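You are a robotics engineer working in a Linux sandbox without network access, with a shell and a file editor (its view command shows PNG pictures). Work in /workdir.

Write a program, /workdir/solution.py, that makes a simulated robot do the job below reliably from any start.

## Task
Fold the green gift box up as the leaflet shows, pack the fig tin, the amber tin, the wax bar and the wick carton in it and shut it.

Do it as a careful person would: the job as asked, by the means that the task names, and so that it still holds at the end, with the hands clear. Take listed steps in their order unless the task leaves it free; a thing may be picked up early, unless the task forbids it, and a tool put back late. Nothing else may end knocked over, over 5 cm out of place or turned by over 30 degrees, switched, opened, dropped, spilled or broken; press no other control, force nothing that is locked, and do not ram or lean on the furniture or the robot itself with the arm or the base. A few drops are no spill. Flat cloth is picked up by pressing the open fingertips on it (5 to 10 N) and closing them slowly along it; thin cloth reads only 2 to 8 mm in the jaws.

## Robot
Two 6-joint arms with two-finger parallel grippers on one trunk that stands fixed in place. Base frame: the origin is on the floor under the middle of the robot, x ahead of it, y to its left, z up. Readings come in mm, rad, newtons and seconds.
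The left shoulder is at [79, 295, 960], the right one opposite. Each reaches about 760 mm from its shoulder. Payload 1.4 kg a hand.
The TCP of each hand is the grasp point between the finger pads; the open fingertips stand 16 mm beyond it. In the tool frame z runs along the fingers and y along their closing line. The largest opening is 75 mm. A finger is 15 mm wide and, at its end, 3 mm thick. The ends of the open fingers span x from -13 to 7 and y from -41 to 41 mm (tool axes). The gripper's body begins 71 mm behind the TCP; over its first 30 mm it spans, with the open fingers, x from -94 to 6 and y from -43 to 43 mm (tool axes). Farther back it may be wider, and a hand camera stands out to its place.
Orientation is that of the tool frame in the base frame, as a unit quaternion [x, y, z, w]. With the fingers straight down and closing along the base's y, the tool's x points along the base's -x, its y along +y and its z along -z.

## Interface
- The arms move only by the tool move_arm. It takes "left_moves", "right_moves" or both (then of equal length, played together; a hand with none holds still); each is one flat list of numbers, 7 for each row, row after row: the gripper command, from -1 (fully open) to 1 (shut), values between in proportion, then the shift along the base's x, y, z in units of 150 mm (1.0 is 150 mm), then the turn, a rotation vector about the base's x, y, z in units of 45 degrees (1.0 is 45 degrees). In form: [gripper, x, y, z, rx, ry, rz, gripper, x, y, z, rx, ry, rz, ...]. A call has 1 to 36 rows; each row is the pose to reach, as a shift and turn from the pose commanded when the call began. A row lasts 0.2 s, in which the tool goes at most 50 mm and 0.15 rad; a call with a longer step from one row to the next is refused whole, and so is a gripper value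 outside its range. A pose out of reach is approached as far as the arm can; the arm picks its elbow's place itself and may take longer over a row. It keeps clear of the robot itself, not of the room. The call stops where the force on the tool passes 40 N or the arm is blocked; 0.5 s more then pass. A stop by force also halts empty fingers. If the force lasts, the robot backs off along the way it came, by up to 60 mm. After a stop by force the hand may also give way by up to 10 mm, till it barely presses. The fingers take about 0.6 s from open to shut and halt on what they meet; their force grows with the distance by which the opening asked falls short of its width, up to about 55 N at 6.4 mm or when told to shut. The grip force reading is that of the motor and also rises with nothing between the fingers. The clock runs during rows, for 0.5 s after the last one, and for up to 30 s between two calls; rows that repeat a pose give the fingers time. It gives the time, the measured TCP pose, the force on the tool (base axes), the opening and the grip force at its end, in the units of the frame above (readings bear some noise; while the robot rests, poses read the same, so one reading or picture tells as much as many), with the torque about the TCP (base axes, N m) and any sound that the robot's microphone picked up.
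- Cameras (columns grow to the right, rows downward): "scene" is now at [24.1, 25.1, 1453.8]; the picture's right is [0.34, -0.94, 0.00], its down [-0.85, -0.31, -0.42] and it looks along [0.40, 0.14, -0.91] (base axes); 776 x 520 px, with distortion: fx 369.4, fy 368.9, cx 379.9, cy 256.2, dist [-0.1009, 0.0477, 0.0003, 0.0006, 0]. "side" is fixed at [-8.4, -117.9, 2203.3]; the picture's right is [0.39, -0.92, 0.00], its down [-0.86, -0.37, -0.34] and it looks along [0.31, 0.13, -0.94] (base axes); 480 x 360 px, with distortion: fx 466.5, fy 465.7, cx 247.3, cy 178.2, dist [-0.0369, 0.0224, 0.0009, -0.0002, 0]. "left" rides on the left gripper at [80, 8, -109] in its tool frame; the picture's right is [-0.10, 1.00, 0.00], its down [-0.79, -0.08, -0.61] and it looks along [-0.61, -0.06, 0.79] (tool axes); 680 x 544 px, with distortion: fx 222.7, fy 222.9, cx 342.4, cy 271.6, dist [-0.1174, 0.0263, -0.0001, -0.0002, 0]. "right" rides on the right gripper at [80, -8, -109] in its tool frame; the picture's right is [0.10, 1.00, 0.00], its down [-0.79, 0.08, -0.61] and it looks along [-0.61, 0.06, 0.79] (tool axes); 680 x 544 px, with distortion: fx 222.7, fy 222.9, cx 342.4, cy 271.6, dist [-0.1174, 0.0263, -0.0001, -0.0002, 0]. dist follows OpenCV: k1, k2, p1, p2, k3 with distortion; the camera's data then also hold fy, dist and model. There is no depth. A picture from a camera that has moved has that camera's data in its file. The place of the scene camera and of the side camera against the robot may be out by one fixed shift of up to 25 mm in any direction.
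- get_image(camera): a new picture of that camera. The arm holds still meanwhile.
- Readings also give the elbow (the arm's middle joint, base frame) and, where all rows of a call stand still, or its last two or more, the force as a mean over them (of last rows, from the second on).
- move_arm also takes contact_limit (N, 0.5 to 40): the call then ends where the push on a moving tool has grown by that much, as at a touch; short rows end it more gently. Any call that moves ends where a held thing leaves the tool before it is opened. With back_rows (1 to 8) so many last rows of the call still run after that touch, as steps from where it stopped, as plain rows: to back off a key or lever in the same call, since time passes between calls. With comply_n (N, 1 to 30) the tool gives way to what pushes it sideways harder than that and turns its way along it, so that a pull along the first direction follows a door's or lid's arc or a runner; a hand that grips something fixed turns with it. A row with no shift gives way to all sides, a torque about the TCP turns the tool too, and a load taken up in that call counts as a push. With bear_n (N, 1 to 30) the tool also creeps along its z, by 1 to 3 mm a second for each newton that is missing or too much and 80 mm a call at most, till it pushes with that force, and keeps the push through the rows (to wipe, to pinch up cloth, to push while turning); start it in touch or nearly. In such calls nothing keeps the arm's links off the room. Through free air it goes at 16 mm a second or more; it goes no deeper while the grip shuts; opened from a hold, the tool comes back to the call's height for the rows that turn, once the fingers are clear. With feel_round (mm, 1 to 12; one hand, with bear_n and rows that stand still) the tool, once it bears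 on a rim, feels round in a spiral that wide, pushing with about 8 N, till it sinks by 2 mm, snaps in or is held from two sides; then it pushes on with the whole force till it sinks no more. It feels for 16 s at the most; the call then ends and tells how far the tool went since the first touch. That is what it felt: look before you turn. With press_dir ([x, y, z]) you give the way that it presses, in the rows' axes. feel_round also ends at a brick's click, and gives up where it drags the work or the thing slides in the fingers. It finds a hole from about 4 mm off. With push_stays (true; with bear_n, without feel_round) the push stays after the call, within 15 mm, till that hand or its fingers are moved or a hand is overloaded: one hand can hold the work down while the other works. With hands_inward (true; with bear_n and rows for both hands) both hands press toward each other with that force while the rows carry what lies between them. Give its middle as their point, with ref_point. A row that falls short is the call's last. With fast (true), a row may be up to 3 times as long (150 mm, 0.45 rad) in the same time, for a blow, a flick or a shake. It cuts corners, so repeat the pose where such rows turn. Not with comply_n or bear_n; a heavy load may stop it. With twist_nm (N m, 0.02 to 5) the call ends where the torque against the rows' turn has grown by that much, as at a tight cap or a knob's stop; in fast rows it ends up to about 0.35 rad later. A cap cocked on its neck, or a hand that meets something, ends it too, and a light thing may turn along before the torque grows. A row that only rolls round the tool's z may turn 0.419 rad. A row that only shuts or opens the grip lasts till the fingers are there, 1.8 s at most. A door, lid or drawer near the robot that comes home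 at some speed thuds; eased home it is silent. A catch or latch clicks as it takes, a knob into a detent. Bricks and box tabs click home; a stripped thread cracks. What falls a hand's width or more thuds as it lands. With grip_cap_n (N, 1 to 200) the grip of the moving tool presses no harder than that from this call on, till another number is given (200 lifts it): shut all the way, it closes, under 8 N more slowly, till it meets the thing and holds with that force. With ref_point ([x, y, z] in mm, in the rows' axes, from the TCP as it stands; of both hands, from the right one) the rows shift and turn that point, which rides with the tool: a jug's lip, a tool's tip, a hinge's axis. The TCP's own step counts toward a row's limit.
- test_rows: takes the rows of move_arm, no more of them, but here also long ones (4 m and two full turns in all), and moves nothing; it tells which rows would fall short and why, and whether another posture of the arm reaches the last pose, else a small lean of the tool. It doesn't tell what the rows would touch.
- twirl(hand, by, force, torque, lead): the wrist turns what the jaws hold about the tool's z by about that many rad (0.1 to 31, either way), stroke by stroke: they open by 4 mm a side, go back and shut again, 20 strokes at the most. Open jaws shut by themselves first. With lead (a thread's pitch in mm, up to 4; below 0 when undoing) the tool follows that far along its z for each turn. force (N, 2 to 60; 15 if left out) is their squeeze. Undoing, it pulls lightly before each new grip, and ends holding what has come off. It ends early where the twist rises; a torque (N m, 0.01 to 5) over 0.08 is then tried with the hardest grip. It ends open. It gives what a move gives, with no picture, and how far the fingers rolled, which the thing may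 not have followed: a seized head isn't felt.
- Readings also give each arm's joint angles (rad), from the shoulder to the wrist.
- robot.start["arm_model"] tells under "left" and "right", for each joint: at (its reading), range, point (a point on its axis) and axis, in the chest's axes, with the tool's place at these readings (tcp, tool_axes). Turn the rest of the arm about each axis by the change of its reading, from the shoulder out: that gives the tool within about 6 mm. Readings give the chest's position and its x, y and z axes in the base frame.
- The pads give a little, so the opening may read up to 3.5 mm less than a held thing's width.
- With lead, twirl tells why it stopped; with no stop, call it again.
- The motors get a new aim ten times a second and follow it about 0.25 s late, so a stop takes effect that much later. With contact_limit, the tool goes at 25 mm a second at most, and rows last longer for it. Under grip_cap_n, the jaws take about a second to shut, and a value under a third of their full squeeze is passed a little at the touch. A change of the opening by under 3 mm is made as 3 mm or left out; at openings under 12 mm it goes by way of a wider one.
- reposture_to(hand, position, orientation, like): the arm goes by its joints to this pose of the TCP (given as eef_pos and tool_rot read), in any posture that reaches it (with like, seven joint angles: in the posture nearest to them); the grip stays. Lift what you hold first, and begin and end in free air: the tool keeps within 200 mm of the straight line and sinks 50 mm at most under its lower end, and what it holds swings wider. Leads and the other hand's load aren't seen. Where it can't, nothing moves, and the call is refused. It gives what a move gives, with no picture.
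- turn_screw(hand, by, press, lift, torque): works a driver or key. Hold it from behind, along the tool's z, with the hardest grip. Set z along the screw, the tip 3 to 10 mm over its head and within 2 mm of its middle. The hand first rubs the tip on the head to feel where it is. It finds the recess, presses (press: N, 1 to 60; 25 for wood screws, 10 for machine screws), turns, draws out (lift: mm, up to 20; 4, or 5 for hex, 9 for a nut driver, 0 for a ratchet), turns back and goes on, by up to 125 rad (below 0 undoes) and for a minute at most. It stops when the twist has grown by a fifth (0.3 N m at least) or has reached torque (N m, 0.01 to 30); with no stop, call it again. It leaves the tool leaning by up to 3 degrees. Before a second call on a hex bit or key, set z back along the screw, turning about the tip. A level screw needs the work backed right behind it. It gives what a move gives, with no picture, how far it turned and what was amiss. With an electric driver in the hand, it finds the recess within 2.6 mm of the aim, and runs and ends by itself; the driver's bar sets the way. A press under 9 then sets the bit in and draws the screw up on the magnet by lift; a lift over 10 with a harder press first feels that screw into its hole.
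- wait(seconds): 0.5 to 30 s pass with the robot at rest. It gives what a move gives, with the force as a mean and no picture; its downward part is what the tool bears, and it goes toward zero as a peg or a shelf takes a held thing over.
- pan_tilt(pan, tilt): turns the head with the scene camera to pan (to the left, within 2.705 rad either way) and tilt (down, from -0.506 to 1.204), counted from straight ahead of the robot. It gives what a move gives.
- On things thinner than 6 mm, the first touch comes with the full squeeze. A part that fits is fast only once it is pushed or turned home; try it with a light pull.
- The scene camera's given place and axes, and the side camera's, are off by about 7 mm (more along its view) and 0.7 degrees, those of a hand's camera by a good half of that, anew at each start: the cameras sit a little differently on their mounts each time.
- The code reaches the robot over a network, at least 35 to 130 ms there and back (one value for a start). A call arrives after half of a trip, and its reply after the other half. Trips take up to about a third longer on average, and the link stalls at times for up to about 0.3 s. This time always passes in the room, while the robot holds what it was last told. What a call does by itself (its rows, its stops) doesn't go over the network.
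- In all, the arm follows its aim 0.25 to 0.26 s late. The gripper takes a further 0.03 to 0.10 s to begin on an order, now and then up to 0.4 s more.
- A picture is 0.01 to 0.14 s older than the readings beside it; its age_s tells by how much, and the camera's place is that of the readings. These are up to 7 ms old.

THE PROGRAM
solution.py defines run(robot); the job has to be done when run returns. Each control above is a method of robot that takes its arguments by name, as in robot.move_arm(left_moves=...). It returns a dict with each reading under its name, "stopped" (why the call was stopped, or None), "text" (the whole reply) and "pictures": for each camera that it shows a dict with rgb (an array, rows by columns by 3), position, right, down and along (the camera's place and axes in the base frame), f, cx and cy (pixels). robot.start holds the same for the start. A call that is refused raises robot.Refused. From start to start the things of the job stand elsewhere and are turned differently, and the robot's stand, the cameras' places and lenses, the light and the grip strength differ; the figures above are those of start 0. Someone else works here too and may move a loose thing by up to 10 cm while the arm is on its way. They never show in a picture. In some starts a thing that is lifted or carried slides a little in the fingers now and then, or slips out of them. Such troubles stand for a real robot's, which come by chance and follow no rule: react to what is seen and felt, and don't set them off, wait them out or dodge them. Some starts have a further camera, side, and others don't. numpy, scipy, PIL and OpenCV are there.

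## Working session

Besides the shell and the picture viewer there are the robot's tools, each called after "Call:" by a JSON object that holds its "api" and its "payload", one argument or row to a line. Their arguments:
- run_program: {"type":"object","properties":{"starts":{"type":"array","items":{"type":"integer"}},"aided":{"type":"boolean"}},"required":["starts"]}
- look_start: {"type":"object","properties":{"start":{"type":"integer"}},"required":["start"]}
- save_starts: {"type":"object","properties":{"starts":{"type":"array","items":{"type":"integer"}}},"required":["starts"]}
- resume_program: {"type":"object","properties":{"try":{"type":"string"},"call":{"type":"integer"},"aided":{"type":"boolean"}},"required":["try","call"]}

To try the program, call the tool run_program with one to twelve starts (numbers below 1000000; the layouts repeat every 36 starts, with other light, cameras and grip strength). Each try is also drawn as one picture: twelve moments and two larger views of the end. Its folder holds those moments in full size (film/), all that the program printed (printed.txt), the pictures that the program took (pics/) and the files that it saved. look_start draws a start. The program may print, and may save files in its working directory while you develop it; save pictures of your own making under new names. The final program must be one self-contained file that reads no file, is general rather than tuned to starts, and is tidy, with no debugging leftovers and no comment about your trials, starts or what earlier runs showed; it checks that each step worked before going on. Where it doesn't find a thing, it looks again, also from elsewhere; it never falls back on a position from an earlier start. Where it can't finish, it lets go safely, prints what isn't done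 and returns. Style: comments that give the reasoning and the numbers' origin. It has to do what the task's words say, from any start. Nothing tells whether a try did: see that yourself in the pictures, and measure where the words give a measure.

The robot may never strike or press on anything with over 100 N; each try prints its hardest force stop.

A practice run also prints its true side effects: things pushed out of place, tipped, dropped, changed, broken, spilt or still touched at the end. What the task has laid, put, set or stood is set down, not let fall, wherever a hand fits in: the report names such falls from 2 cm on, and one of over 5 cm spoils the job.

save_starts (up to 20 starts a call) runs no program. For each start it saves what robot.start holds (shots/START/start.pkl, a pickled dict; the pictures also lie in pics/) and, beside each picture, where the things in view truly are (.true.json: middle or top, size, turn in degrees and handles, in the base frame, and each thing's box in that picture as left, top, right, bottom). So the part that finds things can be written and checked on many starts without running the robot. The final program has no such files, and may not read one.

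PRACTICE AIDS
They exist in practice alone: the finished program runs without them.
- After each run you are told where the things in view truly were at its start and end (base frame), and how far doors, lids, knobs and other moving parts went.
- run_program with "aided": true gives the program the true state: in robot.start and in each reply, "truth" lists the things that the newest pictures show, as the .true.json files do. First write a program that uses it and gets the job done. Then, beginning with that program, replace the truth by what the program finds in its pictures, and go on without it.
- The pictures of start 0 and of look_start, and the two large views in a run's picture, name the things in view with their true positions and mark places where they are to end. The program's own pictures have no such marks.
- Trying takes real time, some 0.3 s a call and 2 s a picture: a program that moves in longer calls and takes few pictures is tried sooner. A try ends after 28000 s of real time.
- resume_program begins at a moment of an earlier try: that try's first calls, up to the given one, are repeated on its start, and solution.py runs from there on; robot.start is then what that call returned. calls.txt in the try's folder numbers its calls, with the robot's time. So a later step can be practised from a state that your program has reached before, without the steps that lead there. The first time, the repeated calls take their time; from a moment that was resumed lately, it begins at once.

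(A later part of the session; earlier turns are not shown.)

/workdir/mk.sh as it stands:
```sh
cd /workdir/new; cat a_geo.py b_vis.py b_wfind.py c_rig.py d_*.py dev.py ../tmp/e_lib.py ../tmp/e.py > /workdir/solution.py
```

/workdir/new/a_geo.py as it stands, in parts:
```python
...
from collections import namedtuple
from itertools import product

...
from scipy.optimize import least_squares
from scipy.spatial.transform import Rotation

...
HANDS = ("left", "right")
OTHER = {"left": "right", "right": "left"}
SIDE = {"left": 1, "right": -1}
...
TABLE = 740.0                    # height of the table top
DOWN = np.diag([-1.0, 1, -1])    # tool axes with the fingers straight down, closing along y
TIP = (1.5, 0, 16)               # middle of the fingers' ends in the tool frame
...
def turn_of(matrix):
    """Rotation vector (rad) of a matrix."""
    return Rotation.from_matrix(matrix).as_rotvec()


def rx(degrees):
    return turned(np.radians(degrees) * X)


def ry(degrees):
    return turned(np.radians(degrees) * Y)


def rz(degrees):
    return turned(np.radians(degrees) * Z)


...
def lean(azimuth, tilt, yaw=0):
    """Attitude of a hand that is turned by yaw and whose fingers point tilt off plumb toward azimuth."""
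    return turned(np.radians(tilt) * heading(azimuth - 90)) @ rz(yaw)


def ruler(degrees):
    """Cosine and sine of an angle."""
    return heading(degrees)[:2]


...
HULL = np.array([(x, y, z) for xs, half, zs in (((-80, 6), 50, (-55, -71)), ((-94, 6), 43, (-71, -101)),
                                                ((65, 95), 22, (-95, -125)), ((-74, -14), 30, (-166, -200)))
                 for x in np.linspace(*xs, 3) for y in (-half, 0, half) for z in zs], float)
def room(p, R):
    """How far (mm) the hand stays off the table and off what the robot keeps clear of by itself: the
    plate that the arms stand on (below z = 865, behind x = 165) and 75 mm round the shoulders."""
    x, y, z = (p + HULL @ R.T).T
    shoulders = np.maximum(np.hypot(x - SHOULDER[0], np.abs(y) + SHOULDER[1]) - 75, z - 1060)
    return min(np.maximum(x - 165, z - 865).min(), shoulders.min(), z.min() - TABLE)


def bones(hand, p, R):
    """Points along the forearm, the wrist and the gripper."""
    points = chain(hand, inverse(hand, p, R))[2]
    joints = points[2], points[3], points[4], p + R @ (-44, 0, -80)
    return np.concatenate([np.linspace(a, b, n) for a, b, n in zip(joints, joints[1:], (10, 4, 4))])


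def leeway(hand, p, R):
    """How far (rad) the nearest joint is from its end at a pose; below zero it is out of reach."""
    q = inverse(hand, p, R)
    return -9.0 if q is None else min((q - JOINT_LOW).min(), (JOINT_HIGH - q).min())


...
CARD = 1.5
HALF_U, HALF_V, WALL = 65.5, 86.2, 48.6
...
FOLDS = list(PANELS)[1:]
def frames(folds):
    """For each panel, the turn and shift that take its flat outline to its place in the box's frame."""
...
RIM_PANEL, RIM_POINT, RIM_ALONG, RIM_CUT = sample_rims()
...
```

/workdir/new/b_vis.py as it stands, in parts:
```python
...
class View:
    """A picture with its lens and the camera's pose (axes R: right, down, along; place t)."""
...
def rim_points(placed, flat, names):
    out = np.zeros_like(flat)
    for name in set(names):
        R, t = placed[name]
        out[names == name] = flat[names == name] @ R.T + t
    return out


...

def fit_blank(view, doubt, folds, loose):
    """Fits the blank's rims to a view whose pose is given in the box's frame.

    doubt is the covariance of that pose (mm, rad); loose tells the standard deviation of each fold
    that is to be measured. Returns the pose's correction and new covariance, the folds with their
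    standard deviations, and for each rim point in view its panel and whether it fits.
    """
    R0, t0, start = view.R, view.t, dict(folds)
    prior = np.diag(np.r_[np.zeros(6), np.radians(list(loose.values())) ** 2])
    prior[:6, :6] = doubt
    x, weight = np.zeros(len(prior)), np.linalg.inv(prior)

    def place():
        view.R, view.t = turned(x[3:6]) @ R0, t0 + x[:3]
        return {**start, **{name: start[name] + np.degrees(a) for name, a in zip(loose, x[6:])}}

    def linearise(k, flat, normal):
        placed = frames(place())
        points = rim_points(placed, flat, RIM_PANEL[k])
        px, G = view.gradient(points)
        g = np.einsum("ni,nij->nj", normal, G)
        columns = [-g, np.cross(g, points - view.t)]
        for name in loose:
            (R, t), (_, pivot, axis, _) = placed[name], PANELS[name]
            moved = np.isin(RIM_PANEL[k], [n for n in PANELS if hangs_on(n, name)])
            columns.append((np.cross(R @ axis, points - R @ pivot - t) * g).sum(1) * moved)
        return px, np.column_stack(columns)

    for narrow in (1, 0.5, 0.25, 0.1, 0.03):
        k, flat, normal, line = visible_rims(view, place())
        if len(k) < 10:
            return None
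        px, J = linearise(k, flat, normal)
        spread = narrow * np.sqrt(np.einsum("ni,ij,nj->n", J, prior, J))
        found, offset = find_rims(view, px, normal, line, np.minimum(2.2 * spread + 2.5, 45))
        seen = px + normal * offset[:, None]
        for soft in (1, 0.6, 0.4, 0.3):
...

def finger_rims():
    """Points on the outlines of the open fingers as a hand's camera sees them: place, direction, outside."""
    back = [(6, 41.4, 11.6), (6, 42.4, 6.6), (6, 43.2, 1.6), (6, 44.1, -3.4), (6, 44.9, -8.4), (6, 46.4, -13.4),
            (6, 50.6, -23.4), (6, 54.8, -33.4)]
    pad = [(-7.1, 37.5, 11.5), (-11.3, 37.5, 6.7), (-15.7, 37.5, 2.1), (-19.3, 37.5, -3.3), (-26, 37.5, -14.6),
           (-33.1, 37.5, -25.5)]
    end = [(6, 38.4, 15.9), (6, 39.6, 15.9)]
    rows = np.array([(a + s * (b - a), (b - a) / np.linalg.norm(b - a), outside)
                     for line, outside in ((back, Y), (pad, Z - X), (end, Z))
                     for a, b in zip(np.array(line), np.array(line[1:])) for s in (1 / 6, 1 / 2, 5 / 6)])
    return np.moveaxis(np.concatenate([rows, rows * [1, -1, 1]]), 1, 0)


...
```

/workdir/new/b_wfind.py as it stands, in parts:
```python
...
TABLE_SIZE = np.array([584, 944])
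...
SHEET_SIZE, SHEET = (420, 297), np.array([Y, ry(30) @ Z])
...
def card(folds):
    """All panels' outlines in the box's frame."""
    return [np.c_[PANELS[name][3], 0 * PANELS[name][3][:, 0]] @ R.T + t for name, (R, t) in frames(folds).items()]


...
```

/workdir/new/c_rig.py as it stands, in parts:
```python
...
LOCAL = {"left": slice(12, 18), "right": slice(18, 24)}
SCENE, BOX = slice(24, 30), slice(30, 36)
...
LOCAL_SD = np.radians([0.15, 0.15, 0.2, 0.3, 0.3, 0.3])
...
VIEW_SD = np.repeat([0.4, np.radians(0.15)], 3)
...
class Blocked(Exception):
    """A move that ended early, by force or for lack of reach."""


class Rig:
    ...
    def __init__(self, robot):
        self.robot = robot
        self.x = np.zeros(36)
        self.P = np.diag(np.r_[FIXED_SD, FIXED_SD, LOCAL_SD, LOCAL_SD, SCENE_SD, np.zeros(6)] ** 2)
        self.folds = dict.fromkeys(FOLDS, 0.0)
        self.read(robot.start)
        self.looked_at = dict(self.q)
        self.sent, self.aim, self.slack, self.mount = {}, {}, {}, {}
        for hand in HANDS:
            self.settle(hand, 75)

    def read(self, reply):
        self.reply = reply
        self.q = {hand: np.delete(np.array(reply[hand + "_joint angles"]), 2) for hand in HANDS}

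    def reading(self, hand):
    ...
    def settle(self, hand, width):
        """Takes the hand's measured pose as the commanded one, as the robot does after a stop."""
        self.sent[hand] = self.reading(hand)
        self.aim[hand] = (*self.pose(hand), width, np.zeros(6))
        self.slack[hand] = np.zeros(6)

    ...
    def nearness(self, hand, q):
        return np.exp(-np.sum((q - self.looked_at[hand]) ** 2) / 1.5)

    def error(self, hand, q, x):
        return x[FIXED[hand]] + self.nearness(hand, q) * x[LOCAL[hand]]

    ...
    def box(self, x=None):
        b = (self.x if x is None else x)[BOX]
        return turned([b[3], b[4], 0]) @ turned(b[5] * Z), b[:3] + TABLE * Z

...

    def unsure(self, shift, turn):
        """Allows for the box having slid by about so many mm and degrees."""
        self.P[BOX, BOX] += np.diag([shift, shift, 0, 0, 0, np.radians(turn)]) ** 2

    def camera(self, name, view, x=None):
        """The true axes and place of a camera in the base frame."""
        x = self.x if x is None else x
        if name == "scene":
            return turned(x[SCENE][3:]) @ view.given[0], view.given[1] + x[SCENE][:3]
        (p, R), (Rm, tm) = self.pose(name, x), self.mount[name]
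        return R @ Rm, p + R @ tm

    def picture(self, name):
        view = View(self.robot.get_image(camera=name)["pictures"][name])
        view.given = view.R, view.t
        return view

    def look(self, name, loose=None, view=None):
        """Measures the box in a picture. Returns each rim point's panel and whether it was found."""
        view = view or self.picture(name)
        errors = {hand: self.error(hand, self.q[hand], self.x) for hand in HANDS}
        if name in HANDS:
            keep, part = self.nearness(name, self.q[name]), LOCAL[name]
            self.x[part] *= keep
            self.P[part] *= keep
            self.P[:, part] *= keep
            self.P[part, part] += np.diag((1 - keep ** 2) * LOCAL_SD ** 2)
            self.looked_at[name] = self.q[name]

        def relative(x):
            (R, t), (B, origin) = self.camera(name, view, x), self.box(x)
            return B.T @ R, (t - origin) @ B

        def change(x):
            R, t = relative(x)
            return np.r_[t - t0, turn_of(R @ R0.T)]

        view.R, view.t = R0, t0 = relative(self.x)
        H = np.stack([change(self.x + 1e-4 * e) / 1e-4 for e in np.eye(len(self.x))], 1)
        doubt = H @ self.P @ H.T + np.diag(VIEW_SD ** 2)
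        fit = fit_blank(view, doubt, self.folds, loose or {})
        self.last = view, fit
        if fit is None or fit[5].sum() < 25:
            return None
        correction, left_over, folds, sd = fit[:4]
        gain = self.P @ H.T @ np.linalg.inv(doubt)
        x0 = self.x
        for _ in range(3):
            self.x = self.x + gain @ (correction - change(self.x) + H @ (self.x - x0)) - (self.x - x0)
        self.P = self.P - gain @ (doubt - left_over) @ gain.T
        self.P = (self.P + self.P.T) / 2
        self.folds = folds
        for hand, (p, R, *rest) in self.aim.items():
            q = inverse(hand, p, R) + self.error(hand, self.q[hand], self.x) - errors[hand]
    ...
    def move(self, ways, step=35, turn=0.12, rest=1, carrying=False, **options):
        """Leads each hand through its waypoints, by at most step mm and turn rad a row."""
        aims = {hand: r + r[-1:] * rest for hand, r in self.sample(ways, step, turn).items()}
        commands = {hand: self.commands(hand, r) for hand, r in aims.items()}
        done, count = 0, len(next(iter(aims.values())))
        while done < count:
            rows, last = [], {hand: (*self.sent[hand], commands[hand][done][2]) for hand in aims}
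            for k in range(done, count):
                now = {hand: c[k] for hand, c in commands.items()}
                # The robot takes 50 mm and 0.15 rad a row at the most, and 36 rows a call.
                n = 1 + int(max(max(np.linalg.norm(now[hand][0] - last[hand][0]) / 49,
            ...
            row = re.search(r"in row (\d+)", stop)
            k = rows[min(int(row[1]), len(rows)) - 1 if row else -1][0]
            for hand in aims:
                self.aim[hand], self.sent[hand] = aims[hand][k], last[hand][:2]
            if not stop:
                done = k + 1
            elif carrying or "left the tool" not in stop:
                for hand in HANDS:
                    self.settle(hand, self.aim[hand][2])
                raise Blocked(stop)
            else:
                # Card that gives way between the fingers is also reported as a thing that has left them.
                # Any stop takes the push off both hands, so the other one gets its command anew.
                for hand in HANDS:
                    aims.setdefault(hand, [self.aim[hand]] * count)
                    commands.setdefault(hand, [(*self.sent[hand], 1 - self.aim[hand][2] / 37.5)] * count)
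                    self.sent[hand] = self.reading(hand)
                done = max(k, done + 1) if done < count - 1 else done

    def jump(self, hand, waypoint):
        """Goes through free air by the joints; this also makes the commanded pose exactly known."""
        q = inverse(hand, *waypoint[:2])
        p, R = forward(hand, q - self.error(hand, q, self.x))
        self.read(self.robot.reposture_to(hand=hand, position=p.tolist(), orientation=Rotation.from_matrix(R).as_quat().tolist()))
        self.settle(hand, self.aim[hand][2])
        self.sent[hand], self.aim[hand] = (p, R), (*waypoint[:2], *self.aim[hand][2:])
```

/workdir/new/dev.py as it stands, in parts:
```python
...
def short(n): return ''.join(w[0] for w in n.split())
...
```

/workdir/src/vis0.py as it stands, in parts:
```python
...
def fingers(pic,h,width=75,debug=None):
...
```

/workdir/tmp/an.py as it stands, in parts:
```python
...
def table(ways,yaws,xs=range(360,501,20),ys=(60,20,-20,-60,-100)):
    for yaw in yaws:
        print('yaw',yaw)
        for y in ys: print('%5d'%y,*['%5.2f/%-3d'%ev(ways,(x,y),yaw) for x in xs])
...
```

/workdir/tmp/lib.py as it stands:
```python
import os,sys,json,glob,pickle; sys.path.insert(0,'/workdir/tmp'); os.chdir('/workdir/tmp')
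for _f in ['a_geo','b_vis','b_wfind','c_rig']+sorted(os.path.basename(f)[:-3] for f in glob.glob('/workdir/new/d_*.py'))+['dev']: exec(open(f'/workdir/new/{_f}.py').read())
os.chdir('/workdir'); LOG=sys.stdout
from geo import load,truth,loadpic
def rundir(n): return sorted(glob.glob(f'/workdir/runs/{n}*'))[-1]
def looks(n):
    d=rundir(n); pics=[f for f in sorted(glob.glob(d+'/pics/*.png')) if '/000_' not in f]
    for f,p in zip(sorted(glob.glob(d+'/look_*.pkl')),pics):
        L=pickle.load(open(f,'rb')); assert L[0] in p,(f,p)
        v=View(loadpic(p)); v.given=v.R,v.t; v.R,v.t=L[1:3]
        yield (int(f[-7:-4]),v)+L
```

```bash
cd /workdir; python - <<'E'
p='/workdir/new/b_vis.py'; s=open(p).read()
s=s.replace('def fit_blank(view, doubt, folds, loose):','def fit_blank(view, doubt, folds, loose, seed=None):')
s=s.replace('''    x, weight = np.zeros(len(prior)), np.linalg.inv(prior)
''','''    x, weight = np.zeros(len(prior)), np.linalg.inv(prior)
    if seed:
        x[:6] = np.random.default_rng(seed).multivariate_normal(x[:6], doubt)
''')
s=s.replace('for narrow in (1, 0.5, 0.25, 0.1, 0.03):','for narrow in (0.5 if seed else 1, 0.5, 0.25, 0.1, 0.03):')
s=s.replace('''    R0, t0, start = view.R, view.t, dict(folds)
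''','''    R0, t0, start, view = view.R, view.t, dict(folds), copy(view)
''')
s=s.replace('''def finger_rims():''','''def best_fit(fits):
    return max(filter(None, fits), key=lambda fit: fit.fits.sum() - 0.7 * (~fit.fits).sum(), default=None)


def finger_rims():''')
open(p,'w').write(s)
p='/workdir/new/a_geo.py'; s=open(p).read()
s=s.replace('from itertools','from copy import copy\nfrom itertools',1).replace('from scipy.spatial.transform','from scipy.spatial.distance import cdist\nfrom scipy.spatial.transform',1); open(p,'w').write(s)

p='/workdir/new/c_rig.py'; s=open(p).read()
s=s.replace('''        self.folds = dict.fromkeys(FOLDS, 0.0)
        self.read(robot.start)
''','''        self.folds, self.play = dict.fromkeys(FOLDS, 0.0), {}
        self.parked, self.goods, self.heard = set(), {}, ""
        self.table = self.leaflet = self.stand = None
        self.read(robot.start)
''')
s=s.replace('''        self.reply = reply
''','''        self.reply = reply
        self.heard += str(reply.get("heard", ""))
''')
s=s.replace('''    def unsure(self''','''    def placed(self):
        """The box's x, y and yaw."""
        return np.array([*self.x[BOX][:2], np.degrees(self.x[BOX][5])])

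    def place(self, pose):
        self.x[BOX][[0, 1, 5]] = *pose[:2], np.radians(pose[2])

    def rims(self):
        """Points some 12 mm apart on all rims of the card, in the base frame."""
        B, origin = self.box()
        return rim_points(frames(self.folds), RIM_POINT[::3], RIM_PANEL[::3]) @ B.T + origin

    def ceiling(self):
        """A height over the table at which fingertips pass over all of the card."""
        return max(75, self.rims()[:, 2].max() - TABLE + 25)

    def unsure(self''')
a=s.index('    def picture(self'); b=s.index('        gain = self.P')
s=s[:a]+'''    def picture(self, name):
        view = View(self.robot.get_image(camera=name)["pictures"][name])
        view.given = view.R, view.t
        return view

    def over_table(self, name, view=None):
        """A view with its true pose, counted so that the table top is at its nominal height."""
        view = view or self.picture(name)
        view.R, t = self.camera(name, view)
        view.t = t - self.x[BOX][2] * Z
        return view

    def look(self, name, loose=None, guesses=({},), view=None):
        """Measures the box in a picture, with the folds that have play or are given as loose (by their
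        standard deviation). Each guess is a set of angles to start from. Returns the fit."""
        view, loose = view or self.picture(name), {**self.play, **(loose or {})}
        errors = {hand: self.error(hand, self.q[hand], self.x) for hand in HANDS}
        if name in HANDS:
            keep, part = self.nearness(name, self.q[name]), LOCAL[name]
            self.x[part] *= keep
            self.P[part] *= keep
            self.P[:, part] *= keep
            self.P[part, part] += np.diag((1 - keep ** 2) * LOCAL_SD ** 2)
            self.looked_at[name] = self.q[name]

        def relative(x):
            (R, t), (B, origin) = self.camera(name, view, x), self.box(x)
            return B.T @ R, (t - origin) @ B

        def change(x):
            R, t = relative(x)
            return np.r_[t - t0, turn_of(R @ R0.T)]

        view.R, view.t = R0, t0 = relative(self.x)
        H = np.stack([change(self.x + 1e-4 * e) / 1e-4 for e in np.eye(len(self.x))], 1)
        for seeds in ((0,), range(2 + 16 // len(guesses))):
            doubt = H @ self.P @ H.T + np.diag(VIEW_SD ** 2)
            fit = best_fit(fit_blank(view, doubt, {**self.folds, **guess}, loose, seed) for guess in guesses for seed in seeds)
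            self.last = view, fit
            if fit is None or len(fit.fits) < 40:
                return None
            # Right fits find over 70 % of the rims that are in the open, wrong ones under 60 %.
            if fit.fits.mean() > 0.63:
                break
            self.unsure(10, 4)
            loose = {fold: max(sd, 6) for fold, sd in loose.items()}
        else:
            raise Blocked("the box is not as expected")
        correction, left_over, folds = fit[:3]
'''+s[b:]
s=s.replace('''        aims = {hand: r + r[-1:] * rest''','''        self.parked -= set(ways)
        aims = {hand: r + r[-1:] * rest''')
s=s.replace('''        self.settle(hand, self.aim[hand][2])
        self.sent[hand], self.aim[hand] = (p, R), (*waypoint[:2], *self.aim[hand][2:])
''','''        self.settle(hand, self.aim[hand][2])
        self.sent[hand], self.aim[hand] = (p, R), (*waypoint[:2], *self.aim[hand][2:])
        self.parked.discard(hand)

    def park(self, hand):
        """Takes a hand up and aside, leaning away from the box so that the scene camera sees all of it."""
        if hand not in self.parked:
            rest = np.array([360, SIDE[hand] * 230, TABLE + self.ceiling() + 55]), rx(-20 * SIDE[hand]) @ DOWN
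            self.move({hand: [*Hand(self, hand).rise(), (*rest, None, np.zeros(6))]})
            self.parked.add(hand)

    def stand_back(self):
        """Takes both arms out of the scene camera's view of the table."""
        for hand in HANDS:
            if self.pose(hand)[0][2] < 940:
                self.park(hand)
            self.jump(hand, (np.array([260, SIDE[hand] * 370, 1000]), DOWN))
            self.parked.add(hand)
''')
s=s.replace('"""A move that ended early, by force or for lack of reach."""','"""A move that ended early, or a look that does not show what it should: the step has to begin anew."""')
open(p,'w').write(s)
E
rm new/d_steps.py
cat > new/d_moves.py <<'E'
class Hand:
    """One hand of the rig, with a frame of its own on the box: x ahead of the robot, y outward to the
    hand's side, z up. So one description of a way serves both hands and all flaps."""

    def __init__(self, rig, name, turn=0, origin=(0, 0)):
        self.rig, self.name, self.flip = rig, name, np.diag([1.0, SIDE[name], 1])
        self.M = rz(turn) @ self.flip
        self.origin = self.M @ (*origin, 0)

    def at(self, place, attitude, width=None, point=TIP, push=(0, 0, 0)):
        M = self.M
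        return self.rig.at(self.origin + M @ place, M @ attitude @ self.flip, width, self.flip @ point, M @ push)

    def go(self, *way, **options):
        self.rig.move({self.name: way}, **options)

    def where(self, point=TIP):
        return (self.rig.where(self.name, self.flip @ point) - self.origin) @ self.M

    def attitude(self):
        return self.M.T @ self.rig.attitude(self.name) @ self.flip

    def look(self, *how):
        return self.rig.look(self.name, *how)

    def grip(self, width):
        """The next move starts with this order to the fingers."""
        p, R, _, wrench = self.rig.aim[self.name]
        self.rig.aim[self.name] = p, R, width, wrench

    def rise(self):
        """Waypoints that take the push off and lead straight up, clear of the card."""
        if self.name in self.rig.parked:
            return []
        (x, y, z), R = self.where(), self.attitude()
        return [self.at((x, y, z), R), self.at((x, y, max(z, self.rig.ceiling())), R)]

    def park(self):
        self.rig.park(self.name)


def down(force):
    return 0, 0, -force


def ray(degrees):
    """In a crease's frame: the direction of its flap when that is folded by an angle."""
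    return rx(degrees) @ Y


def corner(nod, y=0):
    """The part of a fingertip that meets the table when the hand leans forward by nod."""
    return 1.5 + 4.5 * np.clip(nod / 10, -1, 1), y, 16


def near(name, angle, span):
    """Guesses for a look: a fold at angles 10 degrees apart."""
    return [{name: a} for a in np.arange(max(0, angle - span), angle + span + 1, 10)]


# ---------------------------------------------------------------- sides and ears

def hold(hand, x, y, tilt=20, nod=0, force=14):
    """Pins the card to the table with the shut fingers."""
    R, tip = rx(-tilt) @ ry(-nod), corner(nod)
    hand.go(*hand.rise(), hand.at((x, y, 75), R, 0, tip), hand.at((x, y, 14), R, 0, tip))
    hand.go(hand.at((x, y, 0), R, 0, tip), hand.at((x, y, 0), R, 0, tip, down(force)), step=8)


def pry(hand, nod=0, force=24, cap=12, tilt=26):
    def at(y, z, roll, width, finger, push=0):
        return hand.at((0, y, z), rx(roll) @ ry(-nod), width, corner(nod, finger), down(push))

    hand.go(*hand.rise(), at(WALL + 6, 75, -2, 75, 37.5))
    hand.go(at(WALL + 6, 10, -2, 75, 37.5), step=15)
    hand.look()
    y = WALL - 34.3
    hand.go(at(y + 1, 0, -2, 75, 0), at(y + 1, 0, -2, 75, 0, 7),
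            *(at(y, 0, -2, w, 0, f) for w, f in ((70, 7), (65, 7), (65, 7), (65, force))), step=8, rest=0)
    hand.grip(0)
    y -= 32.5
    hand.go(*(at(y, 0, roll, 0, -31.5, force) for roll in (3, tilt)), rest=3, grip_cap_n=cap)
    hand.grip(75)
    hand.go(at(y, 0, tilt, 75, -31.5), at(y, 50, 10, 75, -31.5), grip_cap_n=200)
    hand.rig.unsure(2, 1)


def sweep(hand, name, peak, nod=0):
    rig, R, tip = hand.rig, rx(-38) @ ry(-nod), corner(nod)

    def arc(angle, radius, point, normal=0, radial=0):
        return hand.at(radius * ray(angle), R, 0, point, rx(angle) @ (0, -radial, normal))

    hand.go(*hand.rise(), hand.at((0, WALL + 15, 75), R, 0, tip), hand.at((0, WALL + 15, 25), R, 0, tip))
    hand.go(hand.at((0, WALL + 11, 7), R, 0, tip), step=15)
    hand.look({name: 6})
    start = rig.folds[name]
    if start < 5:
        raise Blocked(f"the {name} lies too flat for a finger to get under it")
    if start < 45:
        y = WALL - 2 - 24 * ruler(start)[1]
        hand.go(hand.at((0, WALL + 7, 1), R, 0, tip), hand.at((0, y, 1), R, 0, tip), hand.at((0, y, 1), R, 0, tip, (0, -3, 0)), step=5)
        hand.go(*(arc(a, WALL, (tip[0], -4.5, 6), 4, 2.5) for a in np.arange(start + 3, 56, 8)), step=8)
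    else:
        hand.go(arc(25, WALL - 10, (tip[0], -3, 16)), arc(45, WALL - 10, (tip[0], -3, 16)), step=10)
    hand.go(*(arc(a, WALL - 10, (tip[0], -3, 16), 4) for a in np.linspace(65, peak, 8)), step=10, rest=10)
    hand.go(*(arc(a, WALL - 10, tip) for a in np.linspace(peak - 10, 45, 6)), step=15)


def side_moves(rig, side, name, nod, pin, peak=160):
    """The hand of that name stands a side up, while the other pins the card at u = pin."""
    hand, fold = Hand(rig, name, 180 * (name != side), (0, HALF_V)), side + " side"
    if rig.folds[fold] < 6:
        pry(hand, nod)
        rig.folds[fold] = 12
        hand.park()
    holder = Hand(rig, OTHER[name], -rig.placed()[2])
    hold(holder, *((pin, -15 * SIDE[side], 0) @ holder.M)[:2], nod=nod)
    sweep(hand, fold, peak, nod)


def ear_moves(rig, side, end, peak=165):
    """end is -1 for the front ear and 1 for the back ear."""
    hand, holder = Hand(rig, side), Hand(rig, OTHER[side])

    def arc(angle, off=4, force=0):
        tilt = np.interp(angle, (0, 90, 150), (25, 15, 5))
        R = lean(-70, tilt, -120) if end < 0 else lean(-90, tilt)
        c, s = ruler(angle)
        normal = np.array([end * s, c, 0])
        return np.array([end * (62.7 + 42 * c), 87 - 42 * s, 22]) + off * normal, R, 0, TIP, -force * normal

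    hold(holder, *((92, 10, 15, 10) if end < 0 else (-85, 10, 15)))
    (u, v, z), R = arc(0, 24)[:2]
    hand.go(*hand.rise(), hand.at((u, v, 80), R, 0), hand.at((u, v, z), R), step=20)
    hand.go(*(hand.at(*arc(a, 4, 2.5)) for a in np.linspace(10, peak, 15)), step=10, rest=5)
    hand.go(*(hand.at(*arc(a, 8)) for a in range(peak, 49, -20)), step=15)


# ---------------------------------------------------------------- front and back wall

FACE, END = (1.5, -4.5, 6), (1.5, -3, 16)   # where the inner side of a shut fingertip meets a flap


def front_moves(rig):
    hand, holder = Hand(rig, "left", 90, (-60, HALF_U)), Hand(rig, "right")
    R, length = rx(-38), 100.3

    def arc(angle, radius, point, normal=0, radial=0):
        return hand.at(radius * ray(angle), R, 0, point, rx(angle) @ (0, -radial, normal))

    def grasp(depth, angle, width=None, pitch=0, push=0):
        p = (WALL - depth) * ray(angle) + (25 - 240, HALF_V, 0)
        return holder.at(ry(pitch) @ p + (240, 0, 0), ry(pitch) @ rx(angle - 90) @ rz(180) @ ry(-35), width, push=down(push))

    def over(phi, tilt, gap, d=28, force=4):
        p = CARD / 2 * Z + WALL * ray(91) + 5.9 * ray(90 + min(phi, 90)) + d * ray(90 + phi) + 2 * ray(phi)
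        width = (gap - p[1]) / ruler(tilt)[0]
        return hand.at(p, rx(-tilt), width, (1.5, -width / 2, 16), -force * ray(phi))

    holder.go(*holder.rise(), grasp(-35, rig.folds["right side"], 40))
    holder.look()
    holder.go(grasp(28, rig.folds["right side"]), step=15)
    holder.grip(0)
    holder.go(grasp(28, rig.folds["right side"]), rest=3)
    holder.go(grasp(28, 94))
    rig.folds["right side"] = 92
    rig.unsure(3, 1)
    hand.go(*hand.rise(), hand.at((0, length + 15, 75), R, 0), hand.at((0, length + 15, 25), R))
    hand.go(hand.at((0, length + 11, 7), R), step=15)
    hand.look()
    if rig.folds["front wall"] < 15:
        holder.go(grasp(28, 94, pitch=6), step=10)
        hand.go(hand.at((0, length - 12, 4), R), step=8)
    rig.move({"right": [grasp(28, 94), grasp(28, 94, push=12)], "left": [arc(22, 92, FACE), arc(26, 90, FACE, 2, 2)]}, step=8)
    hand.go(arc(30, 75, FACE, 2, 2), arc(30, 49, FACE, 2, 2), step=8)
    hand.go(*(arc(a, 49, FACE, 4, 2) for a in (40, 48, 56)), step=8)
    hand.go(*(arc(a, 38, END, 4) for a in (65, 75, 85, 91)), step=8, rest=3)
    hand.go(hand.at((0, 4, 60), rx(-45), 0), over(0, 45, 25, 20), over(20, 45, 22, 16), over(40, 45, 18, 12, 6),
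            over(60, 45, 15, 9, 8), over(80, 42, 12, 9, 10), over(95, 40, 9, 9, 10), step=10)
    hand.go(over(100, 40, 9, 18, 6), over(110, 36, 5), over(125, 32, 3), step=10)
    hand.go(over(140, 22, 2, 32, 2), step=10)
    hand.go(over(152, 8, 2, 38, 0), step=10)
    for y, z, tilt, width, rest in ((-9, 4, 0, 22, 3), (-6, 4, 0, 15, 3), (-3, 4, 0, 8.5, 5), (-3, 10, 2, 4, 3), (-3, 10, 2, 8.5, 4)):
        hand.go(hand.at((0, y, z), rx(tilt), width), rest=rest)
    y = hand.where()[1]
    hand.go(hand.at((0, y, 12), rx(0), 12), rest=3)
    hand.go(hand.at((0, y, 12), rx(0), 30), hand.at((0, y, 70), rx(0), 30), hand.at((80, y, 70), rz(20), 10), hand.at((115, y, 70), rz(60), 0))
    rig.folds.update({"front wall": 90, "wall top": 78, "inner wall": 101, **dict.fromkeys(LOCKED[3:], 90)})
    hand.look(dict.fromkeys(LOCKED[:3], 4))
    hand.go(hand.at((115, -4, 50), rz(60), 0), step=8, rest=3)
    for force in (8, 16, 24, 30):
        hand.go(hand.at((115, -4, 50), rz(60), 0, push=down(force)), rest=3)
    hand.go(hand.at((115, -4, 50), rz(60)), hand.at((115, -4, 90), rz(60)))
    hand.park()
    holder.go(grasp(28, 90))
    holder.grip(40)
    holder.go(grasp(28, 90), grasp(28, 90), grasp(-35, 90), step=15)


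LOCKED = ["front wall", "wall top", "inner wall", "left side", "right side", "left front ear", "right front ear"]


def clamp(rig):
    """The left hand takes the finished front wall, which is stiff enough to hold and move the box by."""
    holder = Hand(rig, "left", 90, (0, HALF_U))
    holder.go(*holder.rise(), holder.at((0, -3, 80), rx(0), 36))
    holder.look()
    holder.go(holder.at((0, -3, 22), rx(0)), step=15)
    holder.grip(0)
    holder.go(holder.at((0, -3, 22), rx(0)), rest=3)
    return holder


def unclamp(holder):
    holder.grip(24)
    holder.go(holder.at((0, -3, 22), rx(0)), rest=3)
    holder.go(holder.at((0, -3, 58), rx(0)), holder.at((0, 40, 80), rx(-15)), step=20)
    holder.park()


def slide(holder, turn):
    """Brings the clamped box to its stand, turned from it by an angle."""
    rig, way = holder.rig, []
    for pose in np.linspace(rig.placed(), rig.stand + (0, 0, turn), 5)[1:]:
        rig.place(pose)
        way.append(holder.at((0, -3, 22), rx(0)))
    holder.go(*way, step=15, turn=0.08, rest=3)
    rig.unsure(3, 2)


def back_moves(rig):
    holder, hand = clamp(rig), Hand(rig, "right", 90, (0, HALF_U))
    R, length = rx(-42), 211.8

    def arc(angle, radius, point, normal=0):
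        return hand.at(radius * ray(angle), R, 0, point, normal * ray(angle + 90))

    def pitch(angle, push=0):
        return holder.at(rx(-angle) @ (0, -3, 22), rx(-angle), push=down(push))

    slide(holder, 0)
    hand.go(*hand.rise(), hand.at((0, length + 20, 75), R, 0), hand.at((0, length + 15, 12), R))
    hand.look()
    holder.go(pitch(8), rest=3)
    hand.go(hand.at((0, length - 14, 5), R), step=8)
    holder.go(pitch(0), pitch(0, 6))
    hand.go(*(arc(a, r, FACE) for a, r in ((8, 210), (16, 211), (24, 212), (32, 212), (40, 212), (48, 212))), step=15)
    hand.go(*(arc(a, 202, END, 1) for a in (56, 64, 72, 80, 88, 93)), step=15, rest=3)
    hand.go(*(arc(a, r, TIP) for a, r in ((80, 202), (70, 202), (60, 202), (45, 205), (42, 245))), step=20)
    rig.folds["back wall"] = 32
    hand.park()
    unclamp(holder)


# ---------------------------------------------------------------- wings, flap and lid

# For each flap of the lid: where its crease is taken and how that lies, in the frame of the lid's
# crease; the box's turn and the hand's nod at which the right arm reaches it.
LID_FOLDS = {"left wing": ((82.1, 78, 0), -90, -34, 44), "right wing": ((-82.1, 78, 0), 90, 40, -25), "flap": ((-10, 123.2, 0), 0, 0, 20)}


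def on_lid(rig, name, up, place, attitude, width, point, push=(0, 0, 0)):
    """A waypoint in the frame of a crease on the lid; up is 1 with the lid as it rests, 0 with it pressed flat."""
    crease, turn = LID_FOLDS[name][:2]
    wall = up * rig.folds["back wall"]
    L = rx(wall + up * rig.folds["lid"])
    C = L @ rz(turn)
    return Hand(rig, "right", 90, (0, HALF_U)).at(CARD / 2 * Z + WALL * ray(wall) + L @ crease + C @ place, C @ attitude, width, point, C @ push)


def bend_moves(rig, name, peak=115, low=1.0):
    holder, hand, (*_, turn, nod) = clamp(rig), Hand(rig, "right"), LID_FOLDS[name]

    def at(place, roll, width, up=1.0):
        return on_lid(rig, name, up, place, rx(roll - 90) @ ry(-nod), width, corner(nod))

    def pinch(angle):
        return at(17 * ray(angle), angle, 0, np.interp(angle, (40, peak), (1, low)))

    slide(holder, turn)
    rig.look("scene")
    hand.go(*hand.rise(), at((0, 58, 12), 40, 40))
    hand.look()
    hand.go(at((0, 17, 0), 40, 40), step=20)
    hand.grip(0)
    hand.go(pinch(40), rest=3)
    hand.go(*(pinch(angle) for angle in (65, 85, peak)), rest=3)
    hand.go(pinch(85), pinch(60))
    hand.grip(30)
    hand.go(pinch(60), pinch(60), at(65 * ray(60), 60, 30))
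    hand.look({"back wall": 6, name: 6}, near(name, 40, 40))
    hand.park()
    slide(holder, 0)
    unclamp(holder)


def flatten_moves(rig, name):
    hand, (nod, flip) = Hand(rig, "right"), (0, 1) if name == "left wing" else (-20, -1)

    def squeeze(y, z, push=18, up=0.0, lift=0, inward=0):
        w = np.hypot(y + 47, z)
        R = rx(np.degrees(np.arctan2(z, y + 47))) @ ry(-nod) @ rz(90 - 90 * flip)
        return on_lid(rig, name, up, (0, -47, lift), R, w, corner(flip * nod, -flip * w / 2), (0, -inward, -push))

    hand.go(*hand.rise(), squeeze(28, 0, 0, 0.5, 90))
    hand.look({name: 5})
    hand.go(*(squeeze(28, 0, 0, up) for up in (1, 0.5, 0.1)), step=15)
    hand.go(squeeze(28, 2, 0), squeeze(28, 2), step=6)
    for y, z, force in ((17, 10, 0), (8, 22, 2), (-4, 27, 4), (-17, 22, 5), (-23, 13, 5), (-23, 3, 3), (-23, -2, 2)):
        hand.go(squeeze(y, z, inward=force), step=5, turn=0.07)
    hand.go(squeeze(-22, 13), squeeze(-15, 22), squeeze(-2, 27), squeeze(10, 15), squeeze(10, 0, 0, 0.3, 10), squeeze(10, 0, 0, 0.5, 70), step=15)
    rig.unsure(3, 2)
    hand.look({"back wall": 10, name: 6}, near(name, 80, 30))


def shut_moves(rig):
    hand, holder = Hand(rig, "right", 90, (0, HALF_U)), Hand(rig, "left", 90, (0, HALF_U))

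    def lift(angle, radius, depth, force=0.0):
        return hand.at(radius * ray(angle), rx(-42) @ ry(-10), 0, (1.5, 0, 16 - depth), force * ray(angle + 90))

    def press(phi, radius, tilt, width, force=0, radial=0.0):
        nod = np.interp(phi, (110, 150), (10, 20))
        place = (-35, 0, WALL + CARD / 2) + radius * ray(phi) + 0.8 * ray(phi - 90)
        return hand.at(place, rx(tilt) @ ry(-nod), width, corner(nod, width / 2), force * ray(phi + 90) - radial * ray(phi))

    def pinch(phi, flap, radial):
        x, y = (36, 0) + 23 * ruler(flap)
        return press(phi, 88, min(18, phi - 180 + np.degrees(np.arctan2(y, x))), np.hypot(x, y), 0, radial)

    def block(back, width, push=0):
        return holder.at((75, -5, 44) + back * ray(42), rx(-48), width, push=down(push))

    hand.go(*hand.rise(), hand.at((0, 240, 130), rx(-42) @ ry(-10), 0))
    hand.look()
    rest = rig.folds["back wall"]
    holder.go(*holder.rise(), block(50, 26))
    holder.look()
    holder.go(block(0, 26), step=12)
    holder.go(block(0, 14), rest=3)
    holder.go(block(0, 14, 8))
    hand.go(lift(rest - 6, 200, 14), lift(rest - 6, 172, 14))
    hand.go(*(lift(a, 172, 14) for a in np.arange(min(rest, 49), 50, 8)), step=15)
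    hand.go(*(lift(a, 150, 0, 0.5) for a in (58, 66, 74, 82, 90)), step=15, rest=2)
    hand.go(press(100, 88, -60, 0), press(100, 88, -60, 54), step=8, rest=2)
    for phi, flap, radial in ((100, 55, 2), (102, 75, 3), (108, 92, 4), (112, 105, 4)):
        hand.go(pinch(phi, flap, radial), step=8, rest=2)
    for phi in (125, 138, 148, 154, 159, 163, 168):
        hand.go(pinch(phi, 105, 4.5), step=8)
    holder.go(block(0, 14), block(0, 22), block(0, 22), block(60, 22), step=12)
    rig.folds.update(SHUT)
    holder.park()
    hand.go(press(169, 88, 10, 48), press(171, 88, 0, 48), press(174, 88, -20, 48), step=6, rest=2)
    for phi, force in ((178, 2), (182, 2), (182, 6)):
        hand.go(press(phi, 90, -20, 48, force), rest=3)
    hand.go(press(178, 90, -20, 48), press(171, 90, -20, 48), rest=3)


SHUT = dict.fromkeys(FOLDS, 90)


E
cat > new/e_plan.py <<'E'
# ---------------------------------------------------------------- planning

def inside_table(rig, points):
    """How far points lie inside the table's edges."""
    return np.minimum(points[..., :2] - rig.table, rig.table + TABLE_SIZE - points[..., :2]).min(-1)


def off_leaflet(rig, points):
    """How far points stay off the leaflet and the space behind it."""
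    x, y, z = ((points - (*rig.leaflet[:2], TABLE)) @ rz(rig.leaflet[2])).T
    c, s = SHEET[1, 2], SHEET[1, 0]
    return np.max([z * s - x * c, -y, y - SHEET_SIZE[0], z - SHEET_SIZE[1] * c], 0).min()


def margin(rig, hand, p, R):
    """How safe a pose is: 1 with ample reach and room, 0 at a limit. Walls and furniture stand some
    100 mm beyond the table's ends and right behind it."""
    points = np.vstack([p + HULL @ R.T, p])
    x, y = (points[:, :2] - rig.table).T
    return min(leeway(hand, p, R) / 0.15, room(p, R) / 10, off_leaflet(rig, points) / 25,
               (TABLE_SIZE[0] - x.max()) / 20, (y.min() + 100) / 20, (TABLE_SIZE[1] + 100 - y.max()) / 20)


class Rehearsal(Rig):
    """Goes through moves without the robot, and notes what they ask of the hands and where the card is."""

    def __init__(self, pose, folds, moves):
        self.x, self.P, self.stand = np.zeros(36), np.zeros((36, 36)), np.array(pose, float)
        self.folds, self.parked = {**dict.fromkeys(FOLDS, 0), **folds}, set(HANDS)
        self.aim, self.moments, self.card = {}, [], []
        self.place(pose)
        moves(self)

    def pose(self, hand, x=None):
        return self.aim[hand][:2]

    def look(self, *_):
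        self.card.append(self.rims())

    def park(self, hand):
        self.parked.add(hand)

    def move(self, ways, **_):
        self.parked -= set(ways)
        for hand, way in ways.items():
            for waypoint in way:
                self.aim[hand] = waypoint
                self.moments.append([(name, *self.pose(name)) for name in (hand, OTHER[hand]) if name not in self.parked])

    def shift(self, pose):
        """The turn and shift that take the rehearsal to another pose of the box."""
        B = rz(pose[2] - self.stand[2])
        return B, (*pose[:2], 0) - B @ (*self.stand[:2], 0)

    def margin(self, rig, pose, least=-np.inf):
        """The least margin of all moments, up to 1; the count ends once it is below least."""
        B, t = self.shift(pose)
        worst = min(1, off_leaflet(rig, np.vstack(self.card) @ B.T + t) / 20)
        for moment in self.moments:
            poses = [(hand, B @ p + t, B @ R) for hand, p, R in moment]
            worst = min(worst, margin(rig, *poses[0]))
            if len(poses) == 2 and min(leeway(*pose) for pose in poses) > -9:
                worst = min(worst, (cdist(bones(*poses[0]), bones(*poses[1])).min() - APART) / 20)
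            if worst < least:
                break
        return worst

    def footprint(self, pose):
        """Points of the table that the card covers or that the hands pass lower over than a tin is high."""
        points = np.vstack([*self.card, *(np.vstack([p + HULL @ R.T, p + R @ TIP]) for (_, p, R), *_ in self.moments)])
        B, t = self.shift(pose)
        return (points[points[:, 2] < TABLE + 34] @ B.T + t)[:, :2]


APART = 100


def choose_stand(rig, rehearsal, wish):
    """The pose of the box, near a wish, at which the rehearsed moves have the best margin. The hands
    press down up to 90 mm before the box's middle, where there has to be table."""
    best, poses = (-np.inf, None), [np.array([x, y, wish[2]]) for x in np.arange(0, 141, 10) + max(310, rig.table[0] + 98)
                                    for y in np.arange(-100, 101, 20) + wish[1]]
    for pose in sorted(poses, key=lambda pose: np.linalg.norm(pose - wish)):
        cost = np.linalg.norm(pose - wish) / 300
        if 1 - cost > best[0]:
            best = max(best, (rehearsal.margin(rig, pose, best[0] + cost) - cost, pose), key=lambda option: option[0])
    return best[1]


def swept(folds, start, end):
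    """Points of the table that the card covers on its way from one pose to another."""
    points = rim_points(frames(folds), RIM_POINT[::5], RIM_PANEL[::5])
    return np.vstack([(points @ rz(yaw).T)[:, :2] + (x, y) for x, y, yaw in np.linspace(start, end, 16)])


E
cat > tmp/t9.py <<'E'
exec(open('/workdir/tmp/lib.py').read())
import time
S={'left side':88,'right side':88}; E={**S,**{n:90 for n in FOLDS if 'ear' in n}}
def w0(r):
    for h in HANDS:
        side_moves(r,h,h,0,0); r.parked=set(HANDS)
    r.folds.update(S)
    for h,e in product(HANDS,(-1,1)): ear_moves(r,h,e); r.parked=set(HANDS)
fs={'w0':(w0,{},0),'front':(front_moves,E,-88),'back':(back_moves,{**E,**dict.fromkeys(LOCKED,90)},-88)}
B={**E,**dict.fromkeys(LOCKED,90),'back wall':32}
for n in LID_FOLDS: fs['b'+short(n)]=(lambda r,n=n:bend_moves(r,n,*((108,.4) if n=='flap' else ())),B,-88)
for n in list(LID_FOLDS)[:2]: fs['f'+short(n)]=(lambda r,n=n:flatten_moves(r,n),B,-88)
fs['shut']=(shut_moves,{**B,'back wall':25},-88)
for n,(f,folds,yaw) in fs.items():
    R=Rehearsal((0,0,yaw),folds,f); print(n,len(R.moments))
    for y in (-40,24,90):
        o=[]
        for x in (330,350,372,400,425):
            Bm,t=R.shift((x,y,yaw)); lw=9;rm=999;ap=999
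            for m in R.moments:
                P=[(h,Bm@p+t,Bm@Q) for h,p,Q in m]; lw=min(lw,leeway(*P[0])); rm=min(rm,room(*P[0][1:]))
                if len(P)==2 and min(leeway(*p) for p in P)>-9: ap=min(ap,cdist(bones(*P[0]),bones(*P[1])).min())
            o.append('%5.2f/%3d/%3d'%(lw,rm,ap))
        print('  ',y,*o,sep='  ')
E
sed -i "s#glob.glob('/workdir/new/d_\*.py')#glob.glob('/workdir/new/[def]_*.py')#" tmp/lib.py; sed -i 's/d_\*.py/[def]_*.py/' mk.sh; python tmp/t9.py
```

```text
w0 192
    -40   0.15/-32/157   0.21/-16/157   0.18/  3/157   0.05/ 26/157  -9.00/ 26/157
    24   0.19/-32/157   0.25/-16/157   0.25/  3/157   0.14/ 26/157  -9.00/ 26/157
    90   0.06/-32/157  -0.01/-16/157  -9.00/  3/157  -9.00/ 26/153  -9.00/ 26/149
front 55
    -40   0.37/  1/117   0.40/ 21/117   0.43/ 29/117   0.35/ 29/117   0.24/ 29/117
    24   0.51/  1/117   0.53/ 21/117   0.53/ 29/117   0.46/ 29/117   0.37/ 29/117
    90   0.56/  1/117   0.63/ 21/117   0.58/ 29/117   0.52/ 29/117   0.45/ 29/117
back 33
    -40   0.27/ 24/184   0.25/ 24/184   0.22/ 24/184   0.17/ 24/184   0.10/ 24/184
    24   0.45/ 24/184   0.42/ 24/184   0.39/ 24/184   0.34/ 24/184   0.29/ 24/184
    90   0.64/ 24/184   0.61/ 24/184   0.57/ 24/184   0.52/ 24/184   0.46/ 24/184
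blw 25
    -40   0.28/ 56/203   0.22/ 64/203   0.15/ 86/203   0.03/ 89/203  -9.00/ 89/999
    24   0.40/ 56/203   0.34/ 64/203   0.27/ 86/203   0.15/ 89/203  -0.01/ 89/203
    90   0.52/ 56/203   0.45/ 64/203   0.37/ 86/203   0.24/ 89/203   0.08/ 89/203
brw 25
    -40   0.26/ 16/259   0.21/ 36/259   0.14/ 58/259   0.02/ 84/256  -0.15/ 84/253
    24   0.16/ 16/259   0.10/ 36/259   0.02/ 58/259  -0.14/ 84/259  -9.00/ 84/283
    90   0.02/ 16/259  -0.06/ 36/259  -0.21/ 58/259  -9.00/ 84/283  -9.00/ 84/283
bf 25
    -40   0.58/ 28/203   0.54/ 48/203   0.49/ 70/203   0.40/ 85/203   0.31/ 85/203
    24   0.66/ 28/202   0.63/ 48/203   0.59/ 70/203   0.52/ 85/203   0.45/ 85/203
    90   0.72/ 28/195   0.69/ 48/197   0.65/ 70/199   0.60/ 85/201   0.53/ 85/203
flw 19
    -40   0.40/ 39/999   0.37/ 39/999   0.32/ 39/999   0.24/ 39/999   0.14/ 39/999
    24   0.23/ 39/999   0.17/ 39/999   0.10/ 39/999  -0.07/ 39/999  -9.00/ 39/999
    90  -0.09/ 39/999  -9.00/ 39/999  -9.00/ 39/999  -9.00/ 39/999  -9.00/ 39/999
frw 19
    -40   0.41/ 35/999   0.35/ 35/999   0.28/ 35/999   0.18/ 35/999   0.08/ 35/999
    24   0.45/ 35/999   0.38/ 35/999   0.31/ 35/999   0.20/ 35/999   0.09/ 35/999
    90   0.47/ 35/999   0.39/ 35/999   0.31/ 35/999   0.19/ 35/999   0.06/ 35/999
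shut 41
    -40   0.41/  5/152   0.41/ 18/152   0.39/ 37/151   0.36/ 54/150   0.32/ 54/149
    24   0.34/  5/133   0.32/ 18/131   0.29/ 37/130   0.23/ 54/129   0.13/ 54/130
    90  -9.00/  5/145  -9.00/ 18/143  -9.00/ 37/142  -9.00/ 54/168  -9.00/ 54/204
```

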